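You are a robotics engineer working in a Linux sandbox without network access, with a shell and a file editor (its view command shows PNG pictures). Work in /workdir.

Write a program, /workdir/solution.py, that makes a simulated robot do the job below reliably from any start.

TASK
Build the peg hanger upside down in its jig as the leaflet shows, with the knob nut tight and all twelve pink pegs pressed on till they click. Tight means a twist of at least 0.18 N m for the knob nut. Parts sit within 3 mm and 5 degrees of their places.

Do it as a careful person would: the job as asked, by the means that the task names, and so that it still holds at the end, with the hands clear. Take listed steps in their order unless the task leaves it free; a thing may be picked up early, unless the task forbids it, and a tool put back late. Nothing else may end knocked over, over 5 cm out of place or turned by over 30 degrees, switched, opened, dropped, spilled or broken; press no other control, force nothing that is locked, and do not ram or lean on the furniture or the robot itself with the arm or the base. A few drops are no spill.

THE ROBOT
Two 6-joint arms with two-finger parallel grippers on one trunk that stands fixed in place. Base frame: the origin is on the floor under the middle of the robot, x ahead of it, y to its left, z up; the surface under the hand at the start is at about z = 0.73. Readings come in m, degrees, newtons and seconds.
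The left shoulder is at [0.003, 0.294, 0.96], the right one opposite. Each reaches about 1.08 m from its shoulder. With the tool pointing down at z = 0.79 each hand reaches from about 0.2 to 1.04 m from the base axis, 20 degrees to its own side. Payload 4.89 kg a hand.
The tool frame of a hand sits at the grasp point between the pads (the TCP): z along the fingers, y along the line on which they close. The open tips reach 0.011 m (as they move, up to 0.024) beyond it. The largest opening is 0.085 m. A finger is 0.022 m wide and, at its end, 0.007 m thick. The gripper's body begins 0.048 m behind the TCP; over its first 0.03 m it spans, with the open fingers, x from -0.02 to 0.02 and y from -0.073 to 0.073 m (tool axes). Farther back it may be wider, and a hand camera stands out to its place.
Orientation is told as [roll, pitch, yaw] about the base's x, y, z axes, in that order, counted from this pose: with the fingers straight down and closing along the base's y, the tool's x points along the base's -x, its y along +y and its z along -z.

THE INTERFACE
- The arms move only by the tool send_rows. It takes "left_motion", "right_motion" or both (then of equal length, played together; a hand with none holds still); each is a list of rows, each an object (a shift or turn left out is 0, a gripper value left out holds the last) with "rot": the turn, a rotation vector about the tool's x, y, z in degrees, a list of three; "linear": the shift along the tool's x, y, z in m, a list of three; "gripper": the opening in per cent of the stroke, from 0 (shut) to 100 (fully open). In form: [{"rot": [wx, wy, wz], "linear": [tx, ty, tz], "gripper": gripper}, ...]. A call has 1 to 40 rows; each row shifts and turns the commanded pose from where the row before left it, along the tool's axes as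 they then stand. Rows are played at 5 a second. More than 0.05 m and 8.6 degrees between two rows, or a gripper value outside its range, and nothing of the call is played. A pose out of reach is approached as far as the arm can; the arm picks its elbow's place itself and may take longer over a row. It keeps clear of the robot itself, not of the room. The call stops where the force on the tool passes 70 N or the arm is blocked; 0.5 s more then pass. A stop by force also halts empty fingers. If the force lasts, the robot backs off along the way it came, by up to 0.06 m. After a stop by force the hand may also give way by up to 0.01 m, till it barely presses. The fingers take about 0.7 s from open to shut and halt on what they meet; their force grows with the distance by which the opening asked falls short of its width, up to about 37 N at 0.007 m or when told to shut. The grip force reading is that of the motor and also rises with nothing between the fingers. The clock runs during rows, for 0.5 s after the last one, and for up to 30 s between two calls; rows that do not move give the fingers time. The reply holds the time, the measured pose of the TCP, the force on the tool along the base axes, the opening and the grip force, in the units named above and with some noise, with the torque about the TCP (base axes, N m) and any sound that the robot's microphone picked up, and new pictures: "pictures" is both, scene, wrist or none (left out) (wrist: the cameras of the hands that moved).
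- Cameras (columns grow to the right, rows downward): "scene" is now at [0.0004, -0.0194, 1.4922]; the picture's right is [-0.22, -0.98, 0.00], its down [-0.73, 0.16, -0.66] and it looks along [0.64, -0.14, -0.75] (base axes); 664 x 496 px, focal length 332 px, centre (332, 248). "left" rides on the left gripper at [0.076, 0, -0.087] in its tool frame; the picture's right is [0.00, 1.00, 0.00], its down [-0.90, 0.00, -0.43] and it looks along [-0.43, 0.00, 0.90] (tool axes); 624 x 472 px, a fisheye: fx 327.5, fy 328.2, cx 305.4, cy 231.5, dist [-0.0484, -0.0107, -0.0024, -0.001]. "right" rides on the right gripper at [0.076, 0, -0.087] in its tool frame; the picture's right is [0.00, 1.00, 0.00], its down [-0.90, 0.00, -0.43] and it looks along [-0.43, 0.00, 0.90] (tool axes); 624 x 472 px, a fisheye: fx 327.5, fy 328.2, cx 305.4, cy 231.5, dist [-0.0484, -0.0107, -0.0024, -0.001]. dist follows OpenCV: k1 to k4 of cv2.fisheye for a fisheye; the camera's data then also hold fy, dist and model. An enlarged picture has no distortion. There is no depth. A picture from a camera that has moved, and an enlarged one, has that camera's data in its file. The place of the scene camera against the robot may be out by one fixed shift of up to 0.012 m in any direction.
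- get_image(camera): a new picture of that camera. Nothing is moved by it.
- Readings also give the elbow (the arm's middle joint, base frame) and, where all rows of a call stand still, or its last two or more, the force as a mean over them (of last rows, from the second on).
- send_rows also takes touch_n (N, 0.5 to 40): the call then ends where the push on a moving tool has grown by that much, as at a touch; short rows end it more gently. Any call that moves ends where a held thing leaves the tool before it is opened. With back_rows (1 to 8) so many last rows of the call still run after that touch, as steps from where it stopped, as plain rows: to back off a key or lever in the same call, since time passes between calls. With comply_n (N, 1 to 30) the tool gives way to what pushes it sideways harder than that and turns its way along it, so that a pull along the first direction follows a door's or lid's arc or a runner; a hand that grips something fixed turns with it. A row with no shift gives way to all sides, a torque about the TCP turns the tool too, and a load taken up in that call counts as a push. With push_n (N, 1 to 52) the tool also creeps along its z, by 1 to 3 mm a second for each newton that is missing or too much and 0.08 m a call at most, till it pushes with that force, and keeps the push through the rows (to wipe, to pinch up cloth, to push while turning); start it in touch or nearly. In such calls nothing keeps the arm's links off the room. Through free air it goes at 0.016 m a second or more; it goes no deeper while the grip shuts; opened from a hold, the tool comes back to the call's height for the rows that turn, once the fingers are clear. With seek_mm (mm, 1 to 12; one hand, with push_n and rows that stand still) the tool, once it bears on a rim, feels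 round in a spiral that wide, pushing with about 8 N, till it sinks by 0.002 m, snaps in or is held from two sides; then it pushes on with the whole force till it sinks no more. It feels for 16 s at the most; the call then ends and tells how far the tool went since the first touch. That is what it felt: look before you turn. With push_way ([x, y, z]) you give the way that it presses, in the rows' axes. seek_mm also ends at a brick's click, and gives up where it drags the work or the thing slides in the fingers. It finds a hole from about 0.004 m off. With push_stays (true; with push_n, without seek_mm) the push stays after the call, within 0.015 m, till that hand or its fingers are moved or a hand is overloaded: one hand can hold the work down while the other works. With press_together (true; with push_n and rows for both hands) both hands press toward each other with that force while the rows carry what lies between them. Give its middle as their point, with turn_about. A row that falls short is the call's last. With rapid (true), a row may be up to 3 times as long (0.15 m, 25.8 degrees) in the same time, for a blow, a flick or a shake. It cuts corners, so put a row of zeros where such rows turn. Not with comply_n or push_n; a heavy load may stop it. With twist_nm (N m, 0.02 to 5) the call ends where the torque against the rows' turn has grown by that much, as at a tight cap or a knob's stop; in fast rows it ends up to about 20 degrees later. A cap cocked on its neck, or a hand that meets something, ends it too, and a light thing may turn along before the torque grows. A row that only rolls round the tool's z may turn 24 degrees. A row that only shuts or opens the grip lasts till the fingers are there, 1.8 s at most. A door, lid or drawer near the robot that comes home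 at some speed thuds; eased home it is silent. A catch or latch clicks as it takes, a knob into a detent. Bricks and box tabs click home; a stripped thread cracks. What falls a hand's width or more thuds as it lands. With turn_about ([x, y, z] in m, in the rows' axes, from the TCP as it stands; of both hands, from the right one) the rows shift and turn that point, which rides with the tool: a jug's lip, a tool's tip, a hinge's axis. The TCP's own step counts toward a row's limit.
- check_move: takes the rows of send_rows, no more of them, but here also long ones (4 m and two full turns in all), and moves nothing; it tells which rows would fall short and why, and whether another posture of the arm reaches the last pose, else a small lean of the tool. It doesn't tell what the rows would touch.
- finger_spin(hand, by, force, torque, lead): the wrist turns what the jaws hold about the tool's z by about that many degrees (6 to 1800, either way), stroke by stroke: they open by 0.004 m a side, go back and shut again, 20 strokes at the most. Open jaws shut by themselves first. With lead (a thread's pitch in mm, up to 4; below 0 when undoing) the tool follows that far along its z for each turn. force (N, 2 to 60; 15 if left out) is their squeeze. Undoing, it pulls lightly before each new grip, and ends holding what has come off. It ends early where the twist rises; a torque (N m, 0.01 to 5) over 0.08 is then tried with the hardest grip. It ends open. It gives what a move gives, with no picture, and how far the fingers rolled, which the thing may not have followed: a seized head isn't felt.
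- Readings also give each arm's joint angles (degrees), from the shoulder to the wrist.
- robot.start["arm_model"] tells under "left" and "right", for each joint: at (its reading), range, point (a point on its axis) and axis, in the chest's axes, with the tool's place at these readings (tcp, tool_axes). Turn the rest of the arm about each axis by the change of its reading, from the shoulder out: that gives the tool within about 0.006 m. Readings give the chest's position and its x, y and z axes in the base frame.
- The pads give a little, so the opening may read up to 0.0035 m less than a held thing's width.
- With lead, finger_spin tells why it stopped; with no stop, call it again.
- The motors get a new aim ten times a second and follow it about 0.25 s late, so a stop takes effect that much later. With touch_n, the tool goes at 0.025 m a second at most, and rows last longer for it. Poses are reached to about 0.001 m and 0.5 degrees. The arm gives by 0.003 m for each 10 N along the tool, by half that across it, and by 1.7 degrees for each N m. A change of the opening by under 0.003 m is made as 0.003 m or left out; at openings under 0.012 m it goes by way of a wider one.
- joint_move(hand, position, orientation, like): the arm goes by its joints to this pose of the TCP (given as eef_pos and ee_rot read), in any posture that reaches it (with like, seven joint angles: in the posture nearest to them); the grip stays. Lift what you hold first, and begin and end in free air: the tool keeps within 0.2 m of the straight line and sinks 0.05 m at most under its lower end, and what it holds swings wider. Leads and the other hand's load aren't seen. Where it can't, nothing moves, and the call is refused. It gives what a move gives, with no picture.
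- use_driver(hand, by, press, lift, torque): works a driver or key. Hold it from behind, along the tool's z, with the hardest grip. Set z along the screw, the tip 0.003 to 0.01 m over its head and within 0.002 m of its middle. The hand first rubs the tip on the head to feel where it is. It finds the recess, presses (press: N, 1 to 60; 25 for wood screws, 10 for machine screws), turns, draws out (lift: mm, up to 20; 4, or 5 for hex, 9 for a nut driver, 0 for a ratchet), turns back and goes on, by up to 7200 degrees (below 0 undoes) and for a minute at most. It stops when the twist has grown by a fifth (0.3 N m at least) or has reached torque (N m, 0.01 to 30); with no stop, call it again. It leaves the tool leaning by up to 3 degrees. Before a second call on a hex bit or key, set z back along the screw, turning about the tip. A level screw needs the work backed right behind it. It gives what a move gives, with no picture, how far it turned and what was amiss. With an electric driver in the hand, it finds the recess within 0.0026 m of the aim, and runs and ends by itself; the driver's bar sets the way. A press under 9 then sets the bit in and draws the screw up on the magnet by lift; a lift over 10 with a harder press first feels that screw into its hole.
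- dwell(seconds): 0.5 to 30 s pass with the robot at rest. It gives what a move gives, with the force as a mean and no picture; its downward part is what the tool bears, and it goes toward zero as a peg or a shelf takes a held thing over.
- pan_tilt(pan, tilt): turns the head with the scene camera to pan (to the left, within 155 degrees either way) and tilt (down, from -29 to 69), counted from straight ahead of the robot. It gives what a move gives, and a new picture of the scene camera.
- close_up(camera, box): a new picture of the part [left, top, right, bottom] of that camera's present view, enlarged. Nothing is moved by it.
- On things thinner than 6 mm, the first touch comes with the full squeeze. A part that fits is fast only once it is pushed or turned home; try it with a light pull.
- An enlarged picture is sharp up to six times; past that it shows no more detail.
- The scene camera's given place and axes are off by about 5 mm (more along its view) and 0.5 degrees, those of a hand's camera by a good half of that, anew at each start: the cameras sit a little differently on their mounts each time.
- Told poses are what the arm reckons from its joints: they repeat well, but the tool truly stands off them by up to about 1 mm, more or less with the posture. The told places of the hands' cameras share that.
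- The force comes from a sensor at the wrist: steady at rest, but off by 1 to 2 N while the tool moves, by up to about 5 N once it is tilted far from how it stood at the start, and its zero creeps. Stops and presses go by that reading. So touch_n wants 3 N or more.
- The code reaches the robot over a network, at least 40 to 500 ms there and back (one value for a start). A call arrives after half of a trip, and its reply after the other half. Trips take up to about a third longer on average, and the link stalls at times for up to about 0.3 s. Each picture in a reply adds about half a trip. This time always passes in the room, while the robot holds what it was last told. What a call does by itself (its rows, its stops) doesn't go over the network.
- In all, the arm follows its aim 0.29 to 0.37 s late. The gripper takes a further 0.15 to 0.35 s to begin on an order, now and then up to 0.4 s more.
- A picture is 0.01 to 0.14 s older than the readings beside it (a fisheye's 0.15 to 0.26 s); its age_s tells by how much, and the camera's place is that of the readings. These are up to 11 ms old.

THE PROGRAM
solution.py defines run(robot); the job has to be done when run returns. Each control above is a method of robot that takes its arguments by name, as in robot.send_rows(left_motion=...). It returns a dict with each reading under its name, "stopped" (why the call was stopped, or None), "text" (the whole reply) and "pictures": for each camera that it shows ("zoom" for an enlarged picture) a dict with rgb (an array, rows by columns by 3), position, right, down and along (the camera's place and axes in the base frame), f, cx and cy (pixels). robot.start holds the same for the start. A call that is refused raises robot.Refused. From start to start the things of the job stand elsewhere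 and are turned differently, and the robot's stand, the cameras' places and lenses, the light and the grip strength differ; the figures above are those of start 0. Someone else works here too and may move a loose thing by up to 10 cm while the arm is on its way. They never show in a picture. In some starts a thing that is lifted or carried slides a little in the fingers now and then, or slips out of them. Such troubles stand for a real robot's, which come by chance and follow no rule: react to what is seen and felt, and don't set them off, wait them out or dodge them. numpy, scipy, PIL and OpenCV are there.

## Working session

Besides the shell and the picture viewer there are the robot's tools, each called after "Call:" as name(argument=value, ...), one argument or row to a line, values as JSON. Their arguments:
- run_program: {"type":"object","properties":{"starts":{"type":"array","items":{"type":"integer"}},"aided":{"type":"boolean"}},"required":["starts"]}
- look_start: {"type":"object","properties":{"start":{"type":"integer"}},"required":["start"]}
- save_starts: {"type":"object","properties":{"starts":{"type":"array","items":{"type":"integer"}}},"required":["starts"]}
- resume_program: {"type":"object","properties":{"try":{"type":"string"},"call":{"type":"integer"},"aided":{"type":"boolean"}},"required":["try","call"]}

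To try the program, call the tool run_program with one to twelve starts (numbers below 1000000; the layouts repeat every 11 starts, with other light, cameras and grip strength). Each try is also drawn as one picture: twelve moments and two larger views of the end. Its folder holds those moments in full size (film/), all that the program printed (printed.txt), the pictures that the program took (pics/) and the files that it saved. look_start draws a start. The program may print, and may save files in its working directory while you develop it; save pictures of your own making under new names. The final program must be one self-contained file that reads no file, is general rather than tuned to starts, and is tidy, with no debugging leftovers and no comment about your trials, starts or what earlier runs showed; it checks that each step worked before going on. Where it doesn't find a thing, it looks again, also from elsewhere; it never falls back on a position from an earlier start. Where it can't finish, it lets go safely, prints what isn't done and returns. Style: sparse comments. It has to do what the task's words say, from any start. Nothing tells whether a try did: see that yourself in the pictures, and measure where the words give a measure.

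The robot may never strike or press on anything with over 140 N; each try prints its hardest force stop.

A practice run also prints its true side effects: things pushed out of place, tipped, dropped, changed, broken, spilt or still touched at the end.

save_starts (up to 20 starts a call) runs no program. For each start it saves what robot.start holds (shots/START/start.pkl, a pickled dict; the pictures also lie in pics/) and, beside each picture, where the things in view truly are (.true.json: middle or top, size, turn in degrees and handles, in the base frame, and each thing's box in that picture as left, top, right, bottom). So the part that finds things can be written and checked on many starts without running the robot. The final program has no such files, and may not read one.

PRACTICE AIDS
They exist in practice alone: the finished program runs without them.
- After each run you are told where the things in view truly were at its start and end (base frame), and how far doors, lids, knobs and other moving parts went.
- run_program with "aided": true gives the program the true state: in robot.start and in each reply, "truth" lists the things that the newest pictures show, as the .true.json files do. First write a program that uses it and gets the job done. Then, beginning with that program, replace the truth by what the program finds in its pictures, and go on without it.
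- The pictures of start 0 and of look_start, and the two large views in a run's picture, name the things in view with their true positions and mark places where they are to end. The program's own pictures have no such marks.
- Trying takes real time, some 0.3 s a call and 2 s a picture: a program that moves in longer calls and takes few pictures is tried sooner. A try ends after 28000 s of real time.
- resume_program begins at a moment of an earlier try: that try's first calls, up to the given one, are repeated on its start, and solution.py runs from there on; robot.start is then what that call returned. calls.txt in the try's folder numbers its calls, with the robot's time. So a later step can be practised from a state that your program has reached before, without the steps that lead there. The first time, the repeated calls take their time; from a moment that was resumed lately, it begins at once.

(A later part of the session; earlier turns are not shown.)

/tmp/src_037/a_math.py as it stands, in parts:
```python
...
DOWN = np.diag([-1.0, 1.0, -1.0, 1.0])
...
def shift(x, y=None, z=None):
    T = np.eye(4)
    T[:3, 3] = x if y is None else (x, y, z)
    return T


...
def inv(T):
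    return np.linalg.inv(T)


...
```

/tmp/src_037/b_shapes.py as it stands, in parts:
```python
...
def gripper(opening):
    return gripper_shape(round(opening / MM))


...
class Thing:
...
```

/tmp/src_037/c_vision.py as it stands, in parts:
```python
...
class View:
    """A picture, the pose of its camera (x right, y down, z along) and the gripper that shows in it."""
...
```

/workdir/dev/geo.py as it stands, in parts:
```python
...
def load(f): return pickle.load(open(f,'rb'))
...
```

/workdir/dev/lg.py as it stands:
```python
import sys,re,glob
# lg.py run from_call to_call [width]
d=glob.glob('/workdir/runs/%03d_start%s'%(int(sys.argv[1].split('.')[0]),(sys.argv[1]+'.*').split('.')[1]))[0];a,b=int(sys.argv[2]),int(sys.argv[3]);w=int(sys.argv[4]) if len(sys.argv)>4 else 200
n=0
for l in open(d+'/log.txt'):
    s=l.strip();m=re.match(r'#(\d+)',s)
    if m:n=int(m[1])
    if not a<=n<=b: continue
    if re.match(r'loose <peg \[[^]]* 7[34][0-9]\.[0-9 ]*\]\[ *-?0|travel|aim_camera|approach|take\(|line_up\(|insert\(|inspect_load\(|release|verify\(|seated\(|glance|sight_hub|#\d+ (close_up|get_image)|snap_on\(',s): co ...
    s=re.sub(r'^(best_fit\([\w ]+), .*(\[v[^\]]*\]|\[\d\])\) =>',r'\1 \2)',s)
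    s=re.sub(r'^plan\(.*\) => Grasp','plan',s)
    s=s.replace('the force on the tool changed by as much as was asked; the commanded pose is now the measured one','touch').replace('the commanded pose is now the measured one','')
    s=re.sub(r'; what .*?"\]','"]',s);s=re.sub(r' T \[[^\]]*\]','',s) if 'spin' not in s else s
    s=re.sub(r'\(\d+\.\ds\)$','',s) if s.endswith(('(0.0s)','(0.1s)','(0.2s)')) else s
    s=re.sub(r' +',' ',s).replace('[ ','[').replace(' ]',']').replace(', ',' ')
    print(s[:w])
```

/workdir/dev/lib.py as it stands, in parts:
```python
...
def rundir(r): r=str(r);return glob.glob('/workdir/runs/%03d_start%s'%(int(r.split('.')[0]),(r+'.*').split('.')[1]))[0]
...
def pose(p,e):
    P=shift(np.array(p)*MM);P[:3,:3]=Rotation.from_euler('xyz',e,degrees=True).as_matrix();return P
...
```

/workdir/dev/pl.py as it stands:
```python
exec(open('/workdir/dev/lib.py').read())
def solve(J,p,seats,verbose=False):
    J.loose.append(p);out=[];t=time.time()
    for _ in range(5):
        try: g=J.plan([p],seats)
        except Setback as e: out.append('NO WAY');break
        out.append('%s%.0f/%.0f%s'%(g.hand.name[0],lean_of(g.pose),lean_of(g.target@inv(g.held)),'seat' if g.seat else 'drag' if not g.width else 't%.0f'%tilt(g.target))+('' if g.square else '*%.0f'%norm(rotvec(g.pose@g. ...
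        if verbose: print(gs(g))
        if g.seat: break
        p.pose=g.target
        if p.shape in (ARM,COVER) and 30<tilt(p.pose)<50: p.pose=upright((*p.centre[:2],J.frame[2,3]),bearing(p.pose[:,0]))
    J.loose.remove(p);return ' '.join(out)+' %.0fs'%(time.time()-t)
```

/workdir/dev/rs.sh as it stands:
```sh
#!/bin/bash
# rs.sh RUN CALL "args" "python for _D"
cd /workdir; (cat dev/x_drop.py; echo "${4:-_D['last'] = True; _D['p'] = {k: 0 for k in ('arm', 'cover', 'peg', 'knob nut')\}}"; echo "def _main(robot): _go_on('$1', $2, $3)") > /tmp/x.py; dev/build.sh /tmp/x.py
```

```bash
cd /workdir && sed -n 1340,1640p solution.py
```

```text
        raise Setback(f'the {grasp.part.shape.name} {trouble}')

    def seize(self, grasp):
        hand, kind = grasp.hand, grasp.part.shape
        hand.move(raised(grasp.entry[0], 0.03), opening=grasp.opening)
        hand.move(*grasp.entry, grasp.pose, step=0.01, touch_n=6)
        if norm((hand.pose - grasp.pose)[:3, 3]) < 4 * MM:
            hand.grip(0)
        if not -3.5 * MM < hand.width - grasp.width < (3.5 if grasp.square else 9) * MM:
            self.back_out(grasp, 'was not gripped')
        # The pads centre the part and square it up.
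        held = inv(hand.pose) @ grasp.pose @ grasp.held
        held = turn(swing(held[:3, :3] @ grasp.held[1, :3], Y)) @ held
        held[1, 3] = grasp.held[1, 3]
        hand.load, hand.load_width = Thing(kind, held), min(hand.width, grasp.width - 2.5 * MM)

    def inspect_load(self, hand, view):
        """Measures how the part sits in the fingers now; it may have slid or swung between the pads."""
        kind, screens = hand.load.shape, self.screens()
        pads = hand.pose @ shift(0, 0, tip_reach(hand.width) - kind.depth)
        held, axes = inv(pads) @ hand.pose @ hand.load.pose, turn(Z, bearing(hand.pose[:, 1]) - 90)

        def search(drops, swings, slack, reach):
            guesses = [raised(pads @ turn(Y, angle) @ held, -drop * MM) for drop, angle in product(drops, swings)]
            return best_fit(kind, guesses, [view], slack, reach, screens, edge_support,
                            axes=axes, pivot=inv(held)[:3, 3])

        score, pose = search((0, 1.3, 2.6, 4, 5.5), (0, -2.5, 2.5), (0.7, 0.4, 2, 0.3, 2, 0.5), 0)
        if score < CERTAIN:
            wider = search(range(-3, 16, 3), range(-18, 19, 6), (2, 0.5, 3, 0.5, 4, 10 if kind is NUT else 1), 3 * MM)
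            if wider[0] > max(score, SURE) + 0.1:
                score, pose = wider
        if score < 0.7 * SURE:
            raise Setback(f'the {kind.name} was not recognised in the fingers')
        hand.load.pose = inv(hand.pose) @ pose

    def line_up(self, hand, seat, turned):
        """Holds the part just over its seat, and returns the tool's pose with the part seated."""
        kind = seat.shape
        self.travel(hand, raised(seat.target @ turned @ inv(hand.load.pose), kind.entry + 0.016))
        self.last_place = seat.centre
        near = seat.base.skin[norm(seat.base.skin - seat.centre) < 0.06]
        view = hand.zoom(np.vstack([apply(hand.pose, hand.load.skin), near]))
        self.inspect_load(hand, view)
        target = seat.target
        if kind is PEG:
            screens = self.screens(seat.base) + [Thing(kind, hand.pose @ hand.load.pose)]
            target = fit(ARM, seat.base.pose, [view], (0.6, 0.6, 0.1, 0.01, 0.01, 0.2), 0, screens) @ seat.offset
        goal = target @ turned @ inv(hand.load.pose)
        if not self.clear(hand, [raised(goal, 3 * MM)], gripper(hand.width).skin, self.things(), 0):
            raise Setback(f'the {kind.name} has slid too far in the fingers')
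        return goal

    def insert(self, hand, seat, target):
        kind, turned = seat.shape, inv(seat.target) @ target
        for attempt in range(4):
            goal, hand.sounds = self.line_up(hand, seat, turned), ''

            def gap():
                return hand.pose[2, 3] - goal[2, 3]

            hand.move(raised(goal, kind.entry + 0.008), step=0.004)
            hand.move(raised(goal, -4 * MM), step=0.002, touch_n=5)
            if kind is PEG:
                if gap() < kind.entry + 7 * MM and self.snap_on(hand, 32 + 6 * attempt):
                    return
            else:
                if gap() > 3 * MM:
                    hand.press(8, seek_mm=3)
                if gap() < max(3 * MM, 0.45 * kind.entry) and norm((hand.pose - goal)[:2, 3]) < 4 * MM:
                    return
            hand.move(raised(hand.aim, kind.entry + 0.01), step=0.005)
        raise Setback(f'the {kind.name} did not go on')

    def snap_on(self, hand, force):
        hand.press(force)
        if not hand.heard_snap():
            hand.press(48, seek_mm=3)
        return hand.heard_snap()

    def release(self, hand):
        top, finger_below = apply(hand.pose, hand.load.skin)[:, 2].max(), abs(hand.aim[2, 1]) > 0.3
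        hand.grip(hand.width + (0.8 if finger_below else 2) * RELEASE)
        hand.settle()
        if finger_below:
            hand.move(shift(-0.035 * unit(hand.aim[:3, 2] * (1, 1, 0.25))) @ hand.aim, step=0.003)
        hand.move(raised(hand.aim, max(top + 0.02 - hand.body.skin[:, 2].min(), 0.05)), step=0.02, rest=2)

    def examine(self, hand, seat):
        """The pose of the part at a seat, looked at from elsewhere too if need be; None if it is not there."""
        kind, screens, points = seat.shape, self.screens(seat), apply(seat.target, seat.shape.skin)
        if kind is PEG:
            guesses = [seat.target @ turn(Y, angle) for angle in range(-14, 15, 2)] + [raised(seat.target, kind.entry)]
            slack = (0.8, 0.8, 0.5, 4, 3, 3)
        else:
            guesses, slack = [seat.target @ turn(Z, yaw) for yaw in {0, 30 * (kind is NUT)}], (2, 2, 2, 2, 2, 10)
        views = [hand.zoom(points)]
        for angle in (70, -70, None):
            score, pose = best_fit(kind, guesses, views, slack, 3 * MM, screens, axes=seat.target, pivot=0 * Z)
            if angle is None or (score > SURE + 0.1 and seat.accepts(pose)):
                return pose if score > 0.8 * SURE else None
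            eye = seat.centre + 0.1 * heading(bearing(self.from_hub(seat.centre)) + angle) + 0.19 * Z
            if self.aim_camera(hand, eye, seat.centre):
                views.append(hand.zoom(points))

    def straighten(self, hand, seat):
        """Rights a peg that sits askew and presses it home."""
        target = seat.target
        grasps = sorted(self.grasps(hand, seat), key=lambda grasp: grasp.cost)
        grasp = next(filter(self.find_access, grasps), None)
        if grasp:
            self.travel(hand, raised(grasp.entry[0], 0.04), grasp.opening)
            self.seize(grasp)
            hand.move(target @ inv(seat.pose) @ hand.pose, step=0.002, touch_n=15)
            hand.press(35)
            self.release(hand)

    def verify(self, hand, seat):
        for _ in range(4):
            pose = self.examine(hand, seat)
            if pose is not None and seat.accepts(pose):
                return seat.note(pose)
            if pose is None or seat.shape is not PEG:
                seat.filled = False
                raise Setback(f'the {seat.shape.name} does not sit in its place')
            seat.pose = pose
            self.straighten(hand, seat)
        raise Stuck('a peg stays askew')

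    def set_down(self, hand, target):
        kind = hand.load.shape
        self.travel(hand, raised(target @ inv(hand.load.pose), 0.018))
        self.last_place = target[:3, 3]
        with suppress(Setback):
            self.inspect_load(hand, hand.zoom(apply(hand.pose, hand.load.skin)))
        goal = target @ inv(hand.load.pose)
        drop = apply(target, kind.corners)[:, 2].min() - self.frame[2, 3]
        hand.move(raised(goal, 0.01), raised(goal, -0.015 - drop), step=0.003, touch_n=4)
        self.loose.append(Thing(kind, raised(target, -drop)))
        self.release(hand)

    def put_aside(self, hand):
        """Sets down whatever the hand holds, on a free stretch of the bench."""
        kind = hand.load.shape
        for rest in kind.rests:
            targets = self.spot_targets(kind, rest, hand.pose[:3, 3])
            for target, _ in self.placings(hand, hand.load.pose, hand.width, targets, 64):
                return self.set_down(hand, target)
        raise Stuck(f'there is no room to put the {kind.name} down')

    def drag(self, grasp):
        hand, part, (end, over) = grasp.hand, grasp.part, grasp.entry
        hand.move(raised(end, 0.03), opening=0)
        hand.move(end, over, raised(grasp.pose, -5 * MM), step=0.005, touch_n=4)
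        off = (hand.pose - grasp.pose)[:3, 3]
        if norm(off[:2]) < 4 * MM and -3 * MM < off[2] < 8 * MM:
            pull = grasp.target @ inv(part.pose)
            hand.press(8, [hand.aim] * 3 + hand.path(hand.aim, pull @ hand.aim, 0.004), touch_n=14)
            part.pose = grasp.target
        hand.move(raised(hand.aim, max(over[2, 3] - hand.aim[2, 3], 3 * MM)), end, raised(end, 0.04), step=0.008)
        self.confirm(part, self.study(part))

    def fit_part(self, seats):
        grasp = self.approach(seats)
        if not grasp.width:
            return self.drag(grasp)
        hand, seat = grasp.hand, grasp.seat
        self.loose.remove(grasp.part)
        self.seize(grasp)
        if not hand.move(*grasp.exit, step=0.005, touch_n=18):
            hand.move(grasp.exit[0], grasp.pose, step=0.005, touch_n=18)
            self.back_out(grasp, 'is caught')
        if seat is None:
            return self.set_down(hand, grasp.target)
        self.insert(hand, seat, grasp.target)
        seat.filled = True
        self.release(hand)
        self.verify(hand, seat)

    def audit(self, seats):
        hand = self.busy or self.right
        self.aim_camera(hand, self.hub.centre + (-0.03, 0, 0.33), self.hub.centre)
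        for seat in seats:
            self.last_place = seat.centre
            self.verify(hand, seat)

    def let_go(self, hand):
        if hand.load:
            self.put_aside(hand)
        elif hand.read('gripper_force') > 10:
            hand.grip(hand.width + 2 * RELEASE)

    def recover(self, seats):
        """Frees the hand and finds the lost part, which may have fallen right into its seat."""
        hand = self.busy or self.right
        self.let_go(hand)
        here = hand.pose[:3, 3]
        for seat in seats:
            if not seat.filled and norm((seat.centre - here)[:2]) < 0.02:
                seat.filled = True
                with suppress(Setback):
                    return self.verify(hand, seat)
                seat.filled = False
        for place in (here, self.last_place):
            self.survey(np.array([*place[:2], self.frame[2, 3]]))
            if self.missing(seats[0].shape) <= 0:
                return

    def note_failure(self):
        """A move that has failed twice is not planned again."""
        grasp, self.intent = self.intent, None
        if grasp:
            grasp.hand.failures += [grasp.pose] + [grasp.target @ inv(grasp.held)] * (not grasp.seat)

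    def fill(self, seats, earlier=()):
        """Fills the seats, then looks them over once more, together with some earlier ones."""
        troubled, tries = False, Counter()
        while max(tries.values(), default=0) < TRIES_PER_PART:
            tries[sum(seat.filled for seat in self.seats)] += 1
            try:
                if troubled:
                    self.recover(seats)
                troubled = False
                empty = [seat for seat in [*earlier, *seats] if not seat.filled]
                if not empty:
                    return self.audit([*earlier, *seats])
                self.fit_part(empty)
                self.intent = None
            except Setback as setback:
                print(f'Trying again: {setback}.')
                self.note_failure()
                troubled = not troubled or bool(self.busy and self.busy.load)
        raise Stuck(f'too many tries with the {seats[0].shape.name} failed')

    def tighten(self, seat):
        hand, turned = self.busy or self.right, 0
        self.let_go(hand)
        home = tool_pose(apply(seat.target, (3.5 * MM + tip_reach(0.033)) * Z))
        for _ in range(6):
            if norm((hand.aim - home)[:3, 3]) > 0.02:
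                self.travel(hand, raised(home, 0.04), 0.05)
            hand.move(raised(home, max(NUT_TRAVEL - turned / 360 * THREAD_PITCH * MM, MM)), step=0.01, opening=0.05)
            turned += hand.spin(by=1440, lead=THREAD_PITCH, torque=0.8 * NUT_TWIST)
            if hand.reply['stopped'] and self.nip_up(hand, home):
                pose = self.examine(hand, seat)
                if pose is not None and seat.accepts(pose):
                    self.tight = True
                    return seat.note(pose)
        raise Setback('the knob nut did not come tight')

    def nip_up(self, hand, home):
        """Turns the nut on by small steps; true once it bears the full twist at rest."""
        grip = raised(home, max(hand.aim[2, 3] - home[2, 3], 0))
        hand.move(grip, opening=0.05, rest=2)
        slack, twist = hand.read('torque')[2], 0.0
        hand.grip(0)
        for angle in range(4, 100, 4):
            hand.move(grip @ turn(Z, angle), rest=3)
            twist = hand.read('torque')[2] - slack
            if twist > NUT_TWIST:
                break
        hand.grip(0.05)
        hand.settle()
        hand.move(raised(hand.aim, 0.05), rest=2)
        return twist > 0.75 * NUT_TWIST

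    def prepare(self):
        self.find_jig()
        persist(self.park, self.left)
        hub = persist(self.calibrate, self.right)
        self.lay_out(hub)
        self.end = min(bench_end(View(self.right.lens), self.frame), self.end + 0.02)
        self.lay_out(hub)
        arms = [Seat(ARM, self.hub, turn(Z, angle) @ shift(0.085, 0, 0)) for angle in range(0, 360, 60)]
        self.seats = [*arms, Seat(COVER, self.hub, shift(0, 0, 0.012)),
                      Seat(NUT, self.hub, shift(0, 0, 0.029 + NUT_TRAVEL)),
                      *(Seat(PEG, arm, shift(x, 0, 0.012)) for x in (0.003, 0.053) for arm in arms)]
        persist(self.survey, apply(self.frame, (0.02, -0.27, 0)))
        self.left.offset = (hub - persist(self.calibrate, self.left))[:3, 3]
        self.left.aim = shift(self.left.offset) @ self.left.aim
        self.last_place = apply(self.frame, (0.02, 0.27, 0))
        persist(self.survey, self.last_place)
        self.take_stock()

    def build(self):
        self.prepare()
        arms, (cover, nut), inner, outer = self.seats[:6], self.seats[6:8], self.seats[8:14], self.seats[14:]
        self.fill(arms)
        self.fill([cover])
        self.fill([nut])
        nut.offset = raised(nut.offset, -NUT_TRAVEL)
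        persist(self.tighten, nut)
        self.fill(inner)
        self.fill(outer, inner)

    def left_to_do(self):
        empty = Counter(seat.shape.name for seat in self.seats if not (seat.filled and seat.accepts(seat.pose)))
        steps = [f'fit {count} x {name}' for name, count in empty.items()] + ['tighten the knob nut'] * (not self.tight)
        return (', '.join(steps) or 'check the pegs') if self.seats else 'everything'

    def stand_clear(self):
```

```bash
cd /workdir && ls runs/038_start72 runs/038_start72/pics | head -30; ls runs/038_start72/pics | wc -l; cut -c1-220 runs/038_start72/calls.txt | sed -n '1,6p;120,205p'; head -c 1500 dev/same.py; echo; head -c 1500 dev/why.py; cat dev/lib.py
```

```text
runs/038_start72:
calls.txt
film
film.png
pics
printed.txt
solution.py

runs/038_start72/pics:
000_left.json
000_left.png
000_right.json
000_right.png
000_scene.json
000_scene.png
001_zoom.json
001_zoom.png
005_zoom.json
005_zoom.png
011_zoom.json
011_zoom.png
014_zoom.json
014_zoom.png
016_zoom.json
016_zoom.png
019_zoom.json
019_zoom.png
021_right.json
021_right.png
024_right.json
160
1 0.2 s close_up
2 5.0 s send_rows
3 9.1 s send_rows
4 9.3 s close_up
5 11.4 s send_rows
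6 14.4 s send_rows
120 291.6 s send_rows
121 291.8 s get_image
122 294.3 s send_rows
123 294.5 s get_image
124 297.1 s send_rows
125 297.3 s get_image
126 306.7 s send_rows
127 313.8 s send_rows
128 314.0 s get_image
129 317.8 s send_rows
130 318.0 s get_image
131 320.8 s send_rows
132 321.0 s get_image
133 328.3 s send_rows
134 328.5 s get_image
135 331.5 s send_rows
136 331.7 s get_image
137 334.3 s send_rows
138 334.5 s get_image
139 344.8 s send_rows
140 349.9 s send_rows
141 350.1 s get_image
142 352.6 s send_rows
143 352.8 s get_image
144 355.4 s send_rows
145 355.6 s get_image
146 362.8 s send_rows
147 363.0 s get_image
148 365.6 s send_rows
149 365.8 s get_image
150 368.3 s send_rows
151 368.6 s get_image
152 378.6 s send_rows
153 384.5 s send_rows
154 384.7 s get_image
155 388.5 s send_rows
156 388.7 s get_image
157 391.3 s send_rows
158 391.5 s get_image
159 398.9 s send_rows
160 399.1 s get_image
161 402.1 s send_rows
162 402.3 s get_image
163 405.1 s send_rows
164 405.3 s get_image
165 415.1 s send_rows
166 420.2 s send_rows
167 420.4 s get_image
168 423.0 s send_rows
169 423.2 s get_image
170 425.8 s send_rows
171 425.9 s get_image
172 433.3 s send_rows
173 433.5 s get_image
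174 436.1 s send_rows
175 436.3 s get_image
176 438.9 s send_rows
177 439.1 s get_image
178 450.1 s send_rows
179 454.9 s send_rows
180 455.1 s get_image
181 457.7 s send_rows
182 457.9 s get_image
183 460.5 s send_rows
184 460.7 s get_image
185 468.5 s send_rows
186 468.7 s get_image
187 471.3 s send_rows
188 471.5 s get_image
189 475.1 s send_rows
190 475.3 s get_image
191 486.4 s send_rows
192 491.4 s send_rows
193 491.6 s get_image
194 494.2 s send_rows
195 494.4 s get_image
196 497.0 s send_rows
197 497.2 s get_image
198 508.2 s send_rows
199 513.5 s send_rows
200 513.6 s get_image
201 519.3 s send_rows
202 519.5 s get_image
203 522.2 s send_rows
204 522.5 s get_image
205 533.4 s send_rows
# do the plans and ways of good runs still exist?
exec(open('/workdir/dev/lib.py').read())
for r in sys.argv[1:]:
    out=[];t=time.time()
    for f in sorted(glob.glob(rundir(r)+'/job*.pkl')):
        J=job(r,int(f.split('job')[-1][:-4]));S=J.seats
        seats=next((e for g in(S[:6],S[6:7],S[7:8],S[8:14],S[14:]) for e in [[s for s in g if not s.filled]] if e),None)
        if not seats or not J.stock(seats[0].shape): continue
        try:
            g=J.plan(J.stock(seats[0].shape),seats);h=g.hand;w1=J.find_way(h,raised(g.entry[0],0.04),g.opening)
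            h.aim=(g.exit or g.entry)[-1];h.load=Thing(g.part.shape,g.held);w2=J.find_way(h,raised(g.target@inv(g.held),0.022))
            out.append('%s%.0f/%.0f:%s'%(h.name[0],lean_of(g.pose),lean_of(g.target@inv(g.held)),'%.0f'%(max(p[2,3] for p in w2)*100) if w1 and w2 else 'NOWAY'))
        except Setback: out.append('FAIL')
    print(r,' '.join(out),'%.0fs'%(time.time()-t))

exec(open('/workdir/dev/pl.py').read())
NAMES={id(v):k for k,v in _SHAPES.items()}
def why(J,hand,poses,points,things,margin):
    for P in poses:
        for t in things:
            if collides(apply(P,points),[t],margin): return NAMES.get(id(t.shape),'rack')+('S' if isinstance(t,Seat) else '')
    for P in poses:
        if not hand.posture(P)[3]: return 'unable'
        if not J.reaches(hand,P):
            L=hand.limbs(P);L=L[norm(L-P[:3,3])>0.2]
            for t in J.things():
                if collides(L,[t],LIMB_ROOM): return 'limb-'+NAMES.get(id(t.shape),'rack')
            return 'parked'
    return 'ok'
def top(J,extra=(),k=1.3):
    im=np.full((int(600*k),int(950*k),3),60,np.uint8);h=J.hub.pose[:3,3]
    f=lambda p:np.c_[(450-(p[:,1]-h[1])*1000)*k,(330-(p[:,0]-h[0])*1000)*k].round().astype(np.int32)
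    for t in J.things()+list(extra):
        if t.shape is TOP: continue
        c=(255,120,180) if t in J.loose else (0,255,0) if t in extra else (120,160,255) if isinstance(t,Seat) else (200,180,120)
        for s in t.shape.solids: cv2.polylines(im,[cv2.convexHull(f(apply(t.pose,s.corners)))],True,c,1,cv2.LINE_AA)
    return im
if __name__=='__main__' and sys.argv[0].endswith('why.py'):
    ims=[]
    for r in sys.argv[1:]:
        J=job(r,9999);ims.append(top(J,k=.8))
        for p in J.loose:
            c=Counter();others=J.things(p)
            for g in J.touches(p):
                if g.hand is J.right: c[round(lean_of(g.pose)),why(J,g.hand,[raised(g.pose,7*Mimport glob,pickle,sys,time,json,os
from PIL import Image
for f in sorted(glob.glob('/workdir/src/[a-y]_*.py')): exec(compile(open(f).read(),f,'exec'))
np.set_printoptions(precision=2,suppress=True,linewidth=200)
M0={}
for h,t,w in(('right',[0.033,0.383,1.045],[-0.269,0.33,-0.119]),('left',[3.709,-1.661,1.397],[0.062,0.299,-0.496])):
    M0[h]=shift(np.array([76,0,-87])*MM+np.array(t)*MM)@turn(w)@turn(Y,-25.5)@turn(Z,90)
def old(name,hand,opening):
    d=pickle.load(open('/workdir/runs/'+name+'.pkl','rb'));d['rgb']=np.array(Image.open('/workdir/runs/'+name+'.png'))
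    tool=d['pose']@inv(M0[hand]);v=View(d,d['pose'],[Thing(gripper(opening),tool)]);v.tool=tool;return v
def draw(v,items,things=(),text='',img=None,k=1):
    img=cv2.resize(v.rgb,None,fx=k,fy=k,interpolation=cv2.INTER_CUBIC) if img is None else img
    for shape,pose in items:
        p,n,o=edges_in(v,shape,pose,things)
        for q,oo in zip((v.project(p)+.5)*k-.5,o): cv2.circle(img,tuple(int(round(c*16)) for c in q),14,(0,255,0) if oo else (255,255,0),-1,cv2.LINE_AA,4)
    if text: cv2.putText(img,text,(4,18),0,.6,(255,255,255),2)
    return img
def sheet(imgs,cols=3,scale=1.0,out='/workdir/v/m.png'):
    imgs=[cv2.resize(i,None,fx=scale,fy=scale,interpolation=cv2.INTER_AREA) for i in imgs]
    h=max(i.shape[0] for i in imgs);w=max(i.shape[1] for i in imgs)
    W=np.zeros((h*((len(imgs)+cols-1)//cols),w*cols,3),np.uint8)
    for k,i in enumerate(imgs): W[k//cols*h:k//cols*h+i.shape[0],k%cols*w:k%cols*w+i.shape[1]]=i
    Image.fromarray(W).save(out)
def show(T): return '%s %s'%(T[:3,3]*1000,Rotation.from_matrix(T[:3,:3]).as_euler('xyz',degrees=True))
_SHAPES={k:v for k,v in globals().items() if isinstance(v,Shape)}
class _U(pickle.Unpickler):
    def persistent_load(s,k): return np.zeros(k,np.uint8) if isinstance(k,tuple) else None if k=='robot' else globals()[k.replace('class ','')]
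def rundir(r): r=str(r);return glob.glob('/workdir/runs/%03d_start%s'%(int(r.split('.')[0]),(r+'.*').split('.')[1]))[0]
def view(r,n):
    d=_U(open(rundir(r)+'/v%03d.pkl'%n,'rb')).load();p=dict(d['picture'],rgb=np.array(Image.open(rundir(r)+'/v%03d.png'%n)))
    v=View(p,d['pose'],[Thing(gripper(d['width']),d['tool'])] if d['tool'] is not None else []);v.tool=d['tool'];v.truth=d['truth'];v.id=n;return v
def job(r,n):
    f=[f for f in sorted(glob.glob(rundir(r)+'/job*.pkl'),key=lambda f:int(f.split('job')[-1][:-4])) if int(f.split('job')[-1][:-4])<=n][-1];return _U(open(f,'rb')).load()
def crop(v,items,H=700,m=25,things=(),text=''):
    px=np.vstack([v.project(apply(P,s.corners)) for s,P in items]);lo=np.maximum(px.min(0).astype(int)-m,0);hi=px.max(0).astype(int)+m
    k=min(H/max(hi-lo),6);im=draw(v,items,things,k=k)[int(lo[1]*k):int(hi[1]*k),int(lo[0]*k):int(hi[0]*k)].copy()
    if text: cv2.putText(im,text,(4,18),0,.6,(255,255,255),2)
    return im
def pose(p,e):
    P=shift(np.array(p)*MM);P[:3,:3]=Rotation.from_euler('xyz',e,degrees=True).as_matrix();return P
def oldjob(r,n):
    J=job(r,n)
    if not hasattr(J,'bounds'):
        s=int(rundir(r).split('start')[1]);d=pickle.load(open(f'/workdir/shots/{s}/start.pkl','rb'));v=View(d['pictures']['scene']);j=jig_places(v,0.81)[0]
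        _,L=best_fit(LEAFLET,[leaflet_place(v,shift(j-0.08*Z))],[v],(15,15,.1,.01,.3,20),14*MM,[Thing(DISC,shift(j))],pivot=0*Z)
        J.leaflet=upright(L[:3,3]-j,bearing(L[:,0]));J.lay_out(J.hub.pose);J.front=J.hub.pose[0,3]-0.2
    return J
def gs(g): return '%s w%.0f lean %.0f at %s aside %s -> %s %s'%(g.hand.name,g.width*1000,lean_of(g.pose),apply(inv(g.part.pose),apply(g.pose,tip_reach(g.width)*Z))*1000,((g.exit or g.entry[::-1])[-1]-g.pose)[:3,3]*1000,'seat' if g.seat else 'spot',show(g.target))
KEEP_OUT=NEIGHBOUR
Hand.failures=[]
import warnings;warnings.simplefilter('ignore')
def _setstate(s, d):
    s.__dict__.update({k: v for k, v in d.items() if k != 'pose'})
    if 'pose' in d: s.pose = d['pose']
Thing.__setstate__ = _setstate
Solid.__setstate__ = lambda s, d: s.__dict__.update(d, extent=extent_of(d['corners']))
_job0=job
def job(r,n):
    J=_job0(r,n)
    if not hasattr(J,'border'):
        J.border=0.41
    if hasattr(J,'bounds') and len(J.bounds)==4:
        J.bounds.insert(2,Thing(BACKDROP,J.frame))
    J.bounds[1].pose=J.frame@shift(0,J.border,0)
    for p in J.loose:J.make_room(p)
    return J
```

```bash
cd /workdir && cut -c1-220 runs/038_start72/calls.txt | sed -n '95,120p' | tr '\n' ';'; ls runs/038_start72/pics | grep png | tr '\n' ' '; cat runs/038_start72/pics/021_right.json; echo; cut -c1-220 runs/038_start75/calls.txt | sed -n '300,672p' | awk '{printf "%s:%s%s ", $1, int($2), substr($4,1,1)}'; cat dev/build.sh; cat dev/r0.sh
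```

```text
95 223.1 s close_up;96 224.7 s send_rows;97 227.8 s send_rows;98 229.5 s send_rows;99 232.7 s send_rows;100 237.2 s send_rows;101 237.4 s close_up;102 239.1 s send_rows;103 242.5 s send_rows;104 244.0 s send_rows;105 245.8 s send_rows;106 246.0 s close_up;107 257.8 s send_rows;108 258.0 s get_image;109 260.6 s send_rows;110 260.8 s get_image;111 263.4 s send_rows;112 263.6 s get_image;113 273.4 s send_rows;114 278.7 s send_rows;115 278.9 s get_image;116 281.4 s send_rows;117 281.6 s get_image;118 284.2 s send_rows;119 284.4 s get_image;120 291.6 s send_rows;000_left.png 000_right.png 000_scene.png 001_zoom.png 005_zoom.png 011_zoom.png 014_zoom.png 016_zoom.png 019_zoom.png 021_right.png 024_right.png 026_right.png 031_zoom.png 037_zoom.png 040_zoom.png 042_zoom.png 045_zoom.png 047_left.png 050_left.png 052_left.png 055_zoom.png 063_zoom.png 069_zoom.png 071_zoom.png 079_zoom.png 085_zoom.png 087_zoom.png 094_zoom.png 100_zoom.png 102_zoom.png 109_zoom.png 115_zoom.png 118_zoom.png 125_zoom.png 130_zoom.png 133_left.png 135_left.png 137_left.png 141_right.png 143_right.png 145_right.png 148_right.png 150_right.png 152_right.png 156_left.png 158_left.png 160_left.png 162_left.png 165_left.png 167_left.png 171_right.png 173_right.png 175_right.png 177_right.png 179_right.png 182_right.png 185_left.png 188_left.png 190_left.png 192_left.png 194_left.png 196_left.png 200_right.png 202_right.png 204_right.png 206_right.png 208_right.png 211_right.png 214_left.png 216_left.png 218_left.png 221_left.png 223_left.png 225_left.png 228_right.png 231_right.png 233_right.png 236_left.png 238_left.png 241_left.png {"position": [0.4423, -0.3836, 1.0568], "right": [-0.9835, 0.0128, -0.1805], "down": [-0.0387, 0.9596, 0.2787], "along": [0.1768, 0.2811, -0.9432], "f": 327.5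, "cx": 305.4, "cy": 231.5, "fy": 328.2, "dist": [-0.0484, -0.0107, -0.0024, -0.001], "model": "fisheye", "age_s": 0.174}
300:778s 301:778c 302:781s 303:781c 304:785s 305:785c 306:789s 307:790s 308:793s 309:795s 310:796s 311:799s 312:801s 313:803s 314:803c 315:809s 316:809c 317:810s 318:813s 319:814s 320:816s 321:819s 322:821s 323:826s 324:826g 325:829s 326:829g 327:831s 328:831g 329:864s 330:864g 331:867s 332:867g 333:869s 334:869g 335:882s 336:882c 337:885s 338:885c 339:888s 340:888c 341:899s 342:899c 343:900s 344:903s 345:904s 346:906s 347:912s 348:912c 349:914s 350:916s 351:919s 352:922s 353:924s 354:924c 355:927s 356:928c 357:931s 358:931c 359:934s 360:934c 361:944s 362:944c 363:945s 364:948s 365:950s 366:952s 367:955s 368:957s 369:962s 370:962g 371:964s 372:964g 373:967s 374:967g 375:971s 376:971c 377:974s 378:974c 379:977s 380:977c 381:987s 382:987c 383:989s 384:992s 385:993s 386:995s 387:1000s 388:1001s 389:1006s 390:1006g 391:1008s 392:1008g 393:1011s 394:1011g 395:1018s 396:1018c 397:1021s 398:1021c 399:1024s 400:1024c 401:1030s 402:1030c 403:1033s 404:1034c 405:1036s 406:1036c 407:1041s 408:1041c 409:1042s 410:1045s 411:1047s 412:1050s 413:1051s 414:1055s 415:1055g 416:1057s 417:1057g 418:1060s 419:1060g 420:1065s 421:1066c 422:1068s 423:1068c 424:1071s 425:1072c 426:1078s 427:1078c 428:1083s 429:1083c 430:1085s 431:1085c 432:1091s 433:1091c 434:1092s 435:1095s 436:1097s 437:1099s 438:1102s 439:1102c 440:1105s 441:1106s 442:1108s 443:1111s 444:1111c 445:1114s 446:1114c 447:1117s 448:1117c 449:1123s 450:1124c 451:1126s 452:1127c 453:1129s 454:1129c 455:1137s 456:1138c 457:1139s 458:1142s 459:1143s 460:1145s 461:1151s 462:1151c 463:1154s 464:1155s 465:1157s 466:1161s 467:1161c 468:1164s 469:1164c 470:1167s 471:1168c 472:1177s 473:1177c 474:1178s 475:1181s 476:1183s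 477:1185s 478:1188s 479:1188c 480:1190s 481:1192s 482:1195s 483:1197s 484:1199s 485:1200c 486:1205s 487:1205c 488:1208s 489:1208c 490:1216s 491:1216c 492:1230s 493:1230g 494:1233s 495:1233g 496:1235s 497:1235g 498:1239s 499:1239c 500:1241s 501:1241c 502:1249s 503:1250c 504:1263s 505:1263g 506:1266s 507:1266g 508:1268s 509:1268g 510:1272s 511:1272c 512:1274s 513:1275c 514:1283s 515:1283c 516:1297s 517:1297g 518:1299s 519:1299g 520:1302s 521:1302g 522:1305s 523:1305c 524:1308s 525:1308c 526:1316s 527:1316c 528:1330s 529:1330g 530:1332s 531:1333g 532:1335s 533:1335g 534:1338s 535:1339c 536:1341s 537:1341c 538:1349s 539:1349c 540:1363s 541:1363g 542:1366s 543:1366g 544:1368s 545:1368g 546:1372s 547:1372c 548:1374s 549:1374c 550:1383s 551:1383c 552:1396s 553:1396g 554:1399s 555:1399g 556:1402s 557:1402g 558:1405s 559:1405c 560:1408s 561:1408c 562:1416s 563:1416c 564:1430s 565:1430g 566:1432s 567:1432g 568:1435s 569:1435g 570:1438s 571:1438c 572:1441s 573:1441c 574:1449s 575:1449c 576:1463s 577:1463g 578:1465s 579:1465g 580:1468s 581:1468g 582:1471s 583:1472c 584:1474s 585:1474c 586:1482s 587:1482c 588:1496s 589:1496g 590:1499s 591:1499g 592:1501s 593:1501g 594:1505s 595:1505c 596:1507s 597:1507c 598:1516s 599:1516c 600:1529s 601:1530g 602:1532s 603:1532g 604:1535s 605:1535g 606:1538s 607:1538c 608:1541s 609:1541c 610:1549s 611:1549c 612:1563s 613:1563g 614:1565s 615:1565g 616:1568s 617:1568g 618:1571s 619:1571c 620:1574s 621:1574c 622:1582s 623:1582c 624:1596s 625:1596g 626:1598s 627:1599g 628:1601s 629:1601g 630:1605s 631:1605c 632:1607s 633:1607c 634:1615s 635:1615c 636:1629s 637:1629g 638:1632s 639:1632g 640:1634s 641:1635g 642:1638s 643:1638c 644:1641s 645:1641c 646:1649s 647:1649c 648:1663s 649:1663g 650:1665s 651:1665g 652:1668s 653:1668g 654:1671s 655:1671c 656:1674s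 657:1674c 658:1682s 659:1682c 660:1696s 661:1696g 662:1699s 663:1699g 664:1701s 665:1701g 666:1705s 667:1705c 668:1707s 669:1707c 670:1715s 671:1716c 672:1728s #!/bin/bash
cd /workdir; cat src/[a-y]_*.py dev/z_dev.py $1 > solution.py; python3 -c "import ast;ast.parse(open('/workdir/solution.py').read())"
#!/bin/bash
# r0.sh RUNDIR CALL "args" [limit] : resume build without injection
/workdir/dev/rs.sh $1 $2 "$3" "_limit(${4:-20}); _D.update(last=True, p={'arm':0,'cover':0,'knob nut':0,'peg':0}); $5"
```

```bash
cd /workdir && cp solution.py /tmp/final_038.py && dev/build.sh && wc -l solution.py
```

```text
1799 solution.py
```

Call:
run_program(
  starts=[72,75],
)

```text
start 72: the program ran to its end; ended at 964 s after 367 calls; force stops 0; side effects: none; picture: runs/039_start72/film.png
truly, at the start (base frame, m): hanger arm middle [0.385, -0.01, 0.739], turned -4.0 degrees; hanger arm middle [0.379, 0.076, 0.739], turned 15.0 degrees; hanger arm middle [0.426, 0.226, 0.739], turned 10.0 degrees; hanger arm middle [0.686, 0.026, 0.739], turned -7.0 degrees; hanger arm middle [0.551, 0.096, 0.739], turned -10.0 degrees; hanger arm middle [0.685, 0.15, 0.739], turned -7.0 degrees; hub cover middle [0.369, -0.344, 0.738], turned -88.0 degrees; knob nut middle [0.376, -0.457, 0.738], turned -114.0 degrees; hanger peg middle [0.5, -0.343, 0.771], turned -90.0 degrees; hanger peg middle [0.5, -0.389, 0.771], turned -90.0 degrees; hanger peg middle [0.5, -0.435, 0.771], turned -90.0 degrees; hanger peg middle [0.5, -0.481, 0.771], turned -90.0 degrees; hanger peg middle [0.57, -0.343, 0.771], turned -90.0 degrees; hanger peg middle [0.57, -0.389, 0.771], turned -90.0 degrees; hanger peg middle [0.57, -0.435, 0.771], turned -90.0 degrees; hanger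 peg middle [0.57, -0.481, 0.771], turned -90.0 degrees
truly, at the end (base frame, m): hanger arm middle [0.447, -0.098, 0.819], turned 151.0 degrees; hanger arm middle [0.594, -0.098, 0.819], turned 30.0 degrees; hanger arm middle [0.52, -0.055, 0.819], turned 90.0 degrees; hanger arm middle [0.52, -0.226, 0.819], turned -89.0 degrees; hanger arm middle [0.594, -0.183, 0.819], turned -29.0 degrees; hanger arm middle [0.447, -0.183, 0.819], turned -149.0 degrees; hub cover middle [0.52, -0.141, 0.83], turned -66.0 degrees; knob nut middle [0.52, -0.14, 0.847], turned -87.0 degrees; hanger peg middle [0.52, -0.052, 0.853], turned -90.0 degrees; hanger peg middle [0.597, -0.096, 0.853], turned 30.0 degrees; hanger peg middle [0.519, -0.001, 0.853], turned -89.0 degrees; hanger peg middle [0.64, -0.209, 0.853], turned -30.0 degrees; hanger peg middle [0.444, -0.096, 0.853], turned -29.0 degrees; hanger peg middle [0.597, -0.184, 0.853], turned -30.0 degrees; hanger peg middle [0.401, -0.072, 0.853], turned -29.0 degrees; hanger peg middle [0.401, -0.209, 0.853], turned 30.0 degrees
[366 957s] The hanger is built.
[367 964s] end, cpu 97

start 75: the program ran to its end; ended at 916 s after 368 calls; force stops 0; side effects: none; picture: runs/039_start75/film.png
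truly, at the start (base frame, m): hanger arm middle [0.411, 0.06, 0.739], turned -9.0 degrees; hanger arm middle [0.404, 0.135, 0.739], turned 21.0 degrees; hanger arm middle [0.537, 0.234, 0.739], turned 6.0 degrees; hanger arm middle [0.581, 0.065, 0.739], turned 5.0 degrees; hanger arm middle [0.611, 0.117, 0.739], turned 7.0 degrees; hanger arm middle [0.641, 0.169, 0.739], turned -5.0 degrees; hub cover middle [0.412, -0.319, 0.738], turned -92.0 degrees; knob nut middle [0.43, -0.425, 0.738], turned -67.0 degrees; hanger peg middle [0.5, -0.343, 0.771], turned -90.0 degrees; hanger peg middle [0.5, -0.389, 0.771], turned -90.0 degrees; hanger peg middle [0.5, -0.435, 0.771], turned -90.0 degrees; hanger peg middle [0.5, -0.481, 0.771], turned -90.0 degrees; hanger peg middle [0.57, -0.343, 0.771], turned -90.0 degrees; hanger peg middle [0.57, -0.389, 0.771], turned -90.0 degrees; hanger peg middle [0.57, -0.435, 0.771], turned -90.0 degrees; hanger peg middle [0.57, -0.481, 0.771], turned -90.0 degrees
truly, at the end (base frame, m): hanger arm middle [0.594, -0.183, 0.819], turned -29.0 degrees; hanger arm middle [0.594, -0.098, 0.819], turned 30.0 degrees; hanger arm middle [0.447, -0.098, 0.819], turned 150.0 degrees; hanger arm middle [0.52, -0.055, 0.819], turned 90.0 degrees; hanger arm middle [0.52, -0.225, 0.819], turned -89.0 degrees; hanger arm middle [0.447, -0.183, 0.819], turned -150.0 degrees; hub cover middle [0.52, -0.14, 0.83], turned -81.0 degrees; knob nut middle [0.52, -0.14, 0.847], turned -60.0 degrees; hanger peg middle [0.52, -0.052, 0.853], turned -90.0 degrees; hanger peg middle [0.597, -0.096, 0.853], turned 30.0 degrees; hanger peg middle [0.52, -0.002, 0.853], turned -90.0 degrees; hanger peg middle [0.64, -0.209, 0.853], turned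 -30.0 degrees; hanger peg middle [0.444, -0.096, 0.853], turned -30.0 degrees; hanger peg middle [0.596, -0.184, 0.853], turned -30.0 degrees; hanger peg middle [0.401, -0.071, 0.853], turned -30.0 degrees; hanger peg middle [0.401, -0.209, 0.853], turned 30.0 degrees
[367 909s] The hanger is built.
[368 916s] end, cpu 73
```

```bash
cd /workdir && cat >> dev/lib.py <<'EOF'
def rawview(r,name,J,width=0.085):
    """A recorded picture of a run without logger, with the mount of job J."""
    d=rundir(r)+'/pics/';p=json.load(open(d+name+'.json'));p['rgb']=np.array(Image.open(d+name+'.png').convert('RGB'))
    hand=J.left if 'left' in name else J.right
    s=json.load(open(d+'000_%s.json'%hand.name));s['rgb']=p['rgb']
    st=pickle.load(open('/workdir/shots/%s/start.pkl'%rundir(r).split('start')[1],'rb'))
    T=shift(np.array(st[hand.name+'_eef_pos']));T[:3,:3]=Rotation.from_euler('xyz',st[hand.name+'_ee_rot'],degrees=True).as_matrix();T=T@DOWN
    tool=shift(hand.offset)@View(p).pose@inv(inv(T)@View(s).pose)
    v=View(p,tool@hand.mount,[Thing(gripper(width),tool)]);v.tool=tool;return v
EOF
python3 dev/lg.py 39.72 40 52 200
```

```text
#40 l 8 t 110.5 [0.4598 0.0406 0.9686] [10.5 8.8 -87.4] F [-0.1 -0.77 0.4] w 0.0851 0.0
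lying_fits([v37 v39 v41] arm [540.2 129.9 729.6])
best_fit(arm [v37 v39 v41]) [0.8859 [426.2 226.5 730.2][-1. -0.3 10.2]] (2.3s)
best_fit(arm [v37 v39 v41]) [0.8845 [426.1 226.6 730.1][-0.2 -0.1 10.2]] (0.5s)
best_fit(arm [v37 v39 v41]) [0.888 [685.2 150.1 730.8][-0.3 0.4 -7.3]] (2.2s)
best_fit(arm [v37 v39 v41]) [0.8869 [685.2 150.2 730.6][-0. 0.1 -7.3]] (0.5s)
best_fit(arm [v37 v39 v41]) [0.8796 [551. 96.1 730.6][-4.8 -0.1 -10.]] (2.1s)
best_fit(arm [v37 v39 v41]) [0.8834 [551. 96.5 730.][-0.4 -0. -9.9]] (0.5s)
best_fit(arm [v37 v39 v41]) [0.8886 [379.3 77. 730.9][-0.1 -0.4 15.]] (2.3s)
best_fit(arm [v37 v39 v41]) [0.8888 [379.2 76.9 730.6][-0.1 -0.2 15.]] (0.5s)
best_fit(arm [v37 v39 v41]) [0.8968 [685.1 26.5 730.8][-1.7 0.6 -6.7]] (2.1s)
best_fit(arm [v37 v39 v41]) [0.8956 [685.3 26.6 730.5][-0.1 0.2 -6.6]] (0.4s)
best_fit(arm [v37 v39 v41]) [0.8571 [385.1 -10. 729.5][-6.1 -0.4 -3.5]] (2.1s)
best_fit(arm [v37 v39 v41]) [0.859 [385.2 -9.1 729.8][-0.1 0.1 -3.7]] (0.4s)
best_fit(arm [v37 v39 v41]) [0.8557 [385.1 -10.1 729.5][-6.3 -0.4 -3.4]] (5.8s)
best_fit(arm [v37 v39 v41]) [0.8593 [385.2 -9.1 729.7][-0.1 0.1 -3.7]] (1.3s)
lying_fits => [7] (23.0s)
loose <cover [370.6 -344.6 731.9][-0.6 -0.6 -144.7]>
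loose <knob nut [376.8 -456.6 730.][0.1 -0.1 127.1]>
loose <arm [685.3 26.6 730.5][-0.1 0.2 -6.6]>
loose <arm [379.2 76.9 730.6][-0.1 -0.2 15.]>
loose <arm [685.2 150.2 730.6][-0. 0.1 -7.3]>
loose <arm [426.1 226.6 730.1][-0.2 -0.1 10.2]>
loose <arm [551. 96.5 730.][-0.4 -0. -9.9]>
loose <arm [385.2 -9.1 729.7][-0.1 0.1 -3.7]>
take_stock()
loose <cover [370.6 -344.6 731.9][-0.6 -0.6 -144.7]>
loose <knob nut [376.8 -456.6 730.][0.1 -0.1 127.1]>
loose <arm [685.3 26.6 730.5][-0.1 0.2 -6.6]>
loose <arm [379.2 76.9 730.6][-0.1 -0.2 15.]>
loose <arm [685.2 150.2 730.6][-0. 0.1 -7.3]>
loose <arm [426.1 226.6 730.1][-0.2 -0.1 10.2]>
loose <arm [551. 96.5 730.][-0.4 -0. -9.9]>
loose <arm [385.2 -9.1 729.7][-0.1 0.1 -3.7]>
fill([6])
fit_part([6])
choose([6])
plan(left <arm [685.3 26.6 730.5][-0.1 0.2 -6.6]> tool [685.3 26.6 756.][-0.1 0. -6.6] lean 0 open 0.034 aside [0. 0. 22.] -> seat [519.9 -225.1 809.6][0. 0. -90.]) (0.5s)
choose => Grasp(left <arm [685.3 26.6 730.5][-0.1 0.2 -6.6]> tool [685.3 26.6 756.][-0.1 0. -6.6] lean 0 open 0.034 aside [0. 0. 22.] -> seat [519.9 -225.1 809.6][0. 0. -90.]) (0.5s)
#42 l 19 t 139.7 [0.6858 0.0271 0.8186] [0.0 0.0 -6.6] F [0.09 -0.22 -0.02] w 0.0337 0.1
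best_fit(arm [v43]) [0.938 [685.5 26.3 730.][-0.1 0.4 -6.7]] 
plan(left <arm [685.5 26.3 730.][-0.1 0.4 -6.7]> tool [685.5 26.3 755.5][-0.1 0. -6.7] lean 0 open 0.034 aside [0. 0. 22.] -> seat [519.9 -225.1 809.6][0. 0. -90.]) 
seize(Grasp(left <arm [685.5 26.3 730.][-0.1 0.4 -6.7]> tool [685.5 26.3 755.5][-0.1 0. -6.7] lean 0 open 0.034 aside [0. 0. 22.] -> seat [519.9 -225.1 809.6][0. 0. -90.]))
#44 l 1 t 141.3 [0.6855 0.0257 0.8082] [0.0 0.0 -6.6] F [-0.3 -0.5 0.3] w 0.0337 0.0
#45 l 8 {'touch_n': 6} t 144.5 [0.686 0.0261 0.7563] [0.0 0.0 -6.6] F [0.2 -0.1 0.5] w 0.0337 0.0
#46 l 1 t 146.1 [0.686 0.0262 0.7565] [0.0 0.0 -6.6] F [-0.01 -0.14 0.45] w 0.0158 31.2
#47 l 6 {'touch_n': 18} t 148.2 [0.6856 0.0263 0.778] [0.0 0.0 -6.6] F [0.5 -0.1 -0.2] w 0.0158 31.0
#48 l 17 t 152.5 [0.5204 -0.2255 0.8632] [-0.2 -0.4 -90.1] F [0.63 -0.55 0.07] w 0.0158 30.9
best_fit(arm [v49]) [0.8924 [520. -226.3 835.5][-0.3 -0.6 -90.2]] (0.5s)
load <arm [-0.6 -0.1 27.3][179.9 0.2 -179.9]> moved [0.9 -0.1 -1.2][-0.1 -0.6 -0.1]
line_up => [519.9 -224.6 836.9][179.9 -0.2 90.] (0.6s)
#50 l 2 t 154.6 [0.5203 -0.2249 0.8561] [-0.1 0.1 -90.1] F [-0.1 -0.1 0.1] w 0.0158 31.0
#51 l 12 {'touch_n': 5} t 158.0 [0.5202 -0.2251 0.8365] [-0.1 0.0 -90.1] F [0.0 -0.3 1.0] w 0.0158 31.1 STOP ["stopped in row 12 (left hand): the force on the tool changed by as much as was asked; the
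#52 l 1 t 159.5 [0.5202 -0.2251 0.8365] [-0.1 0.1 -90.1] F [0.17 -0.22 0.3] w 0.0261 0.0
```

Call:
save_starts(
  starts=[72,75],
)

```text
shots/72: start.pkl, pics/000_scene.true.json, pics/000_right.true.json, pics/000_left.true.json
shots/75: start.pkl, pics/000_scene.true.json, pics/000_right.true.json, pics/000_left.true.json
```

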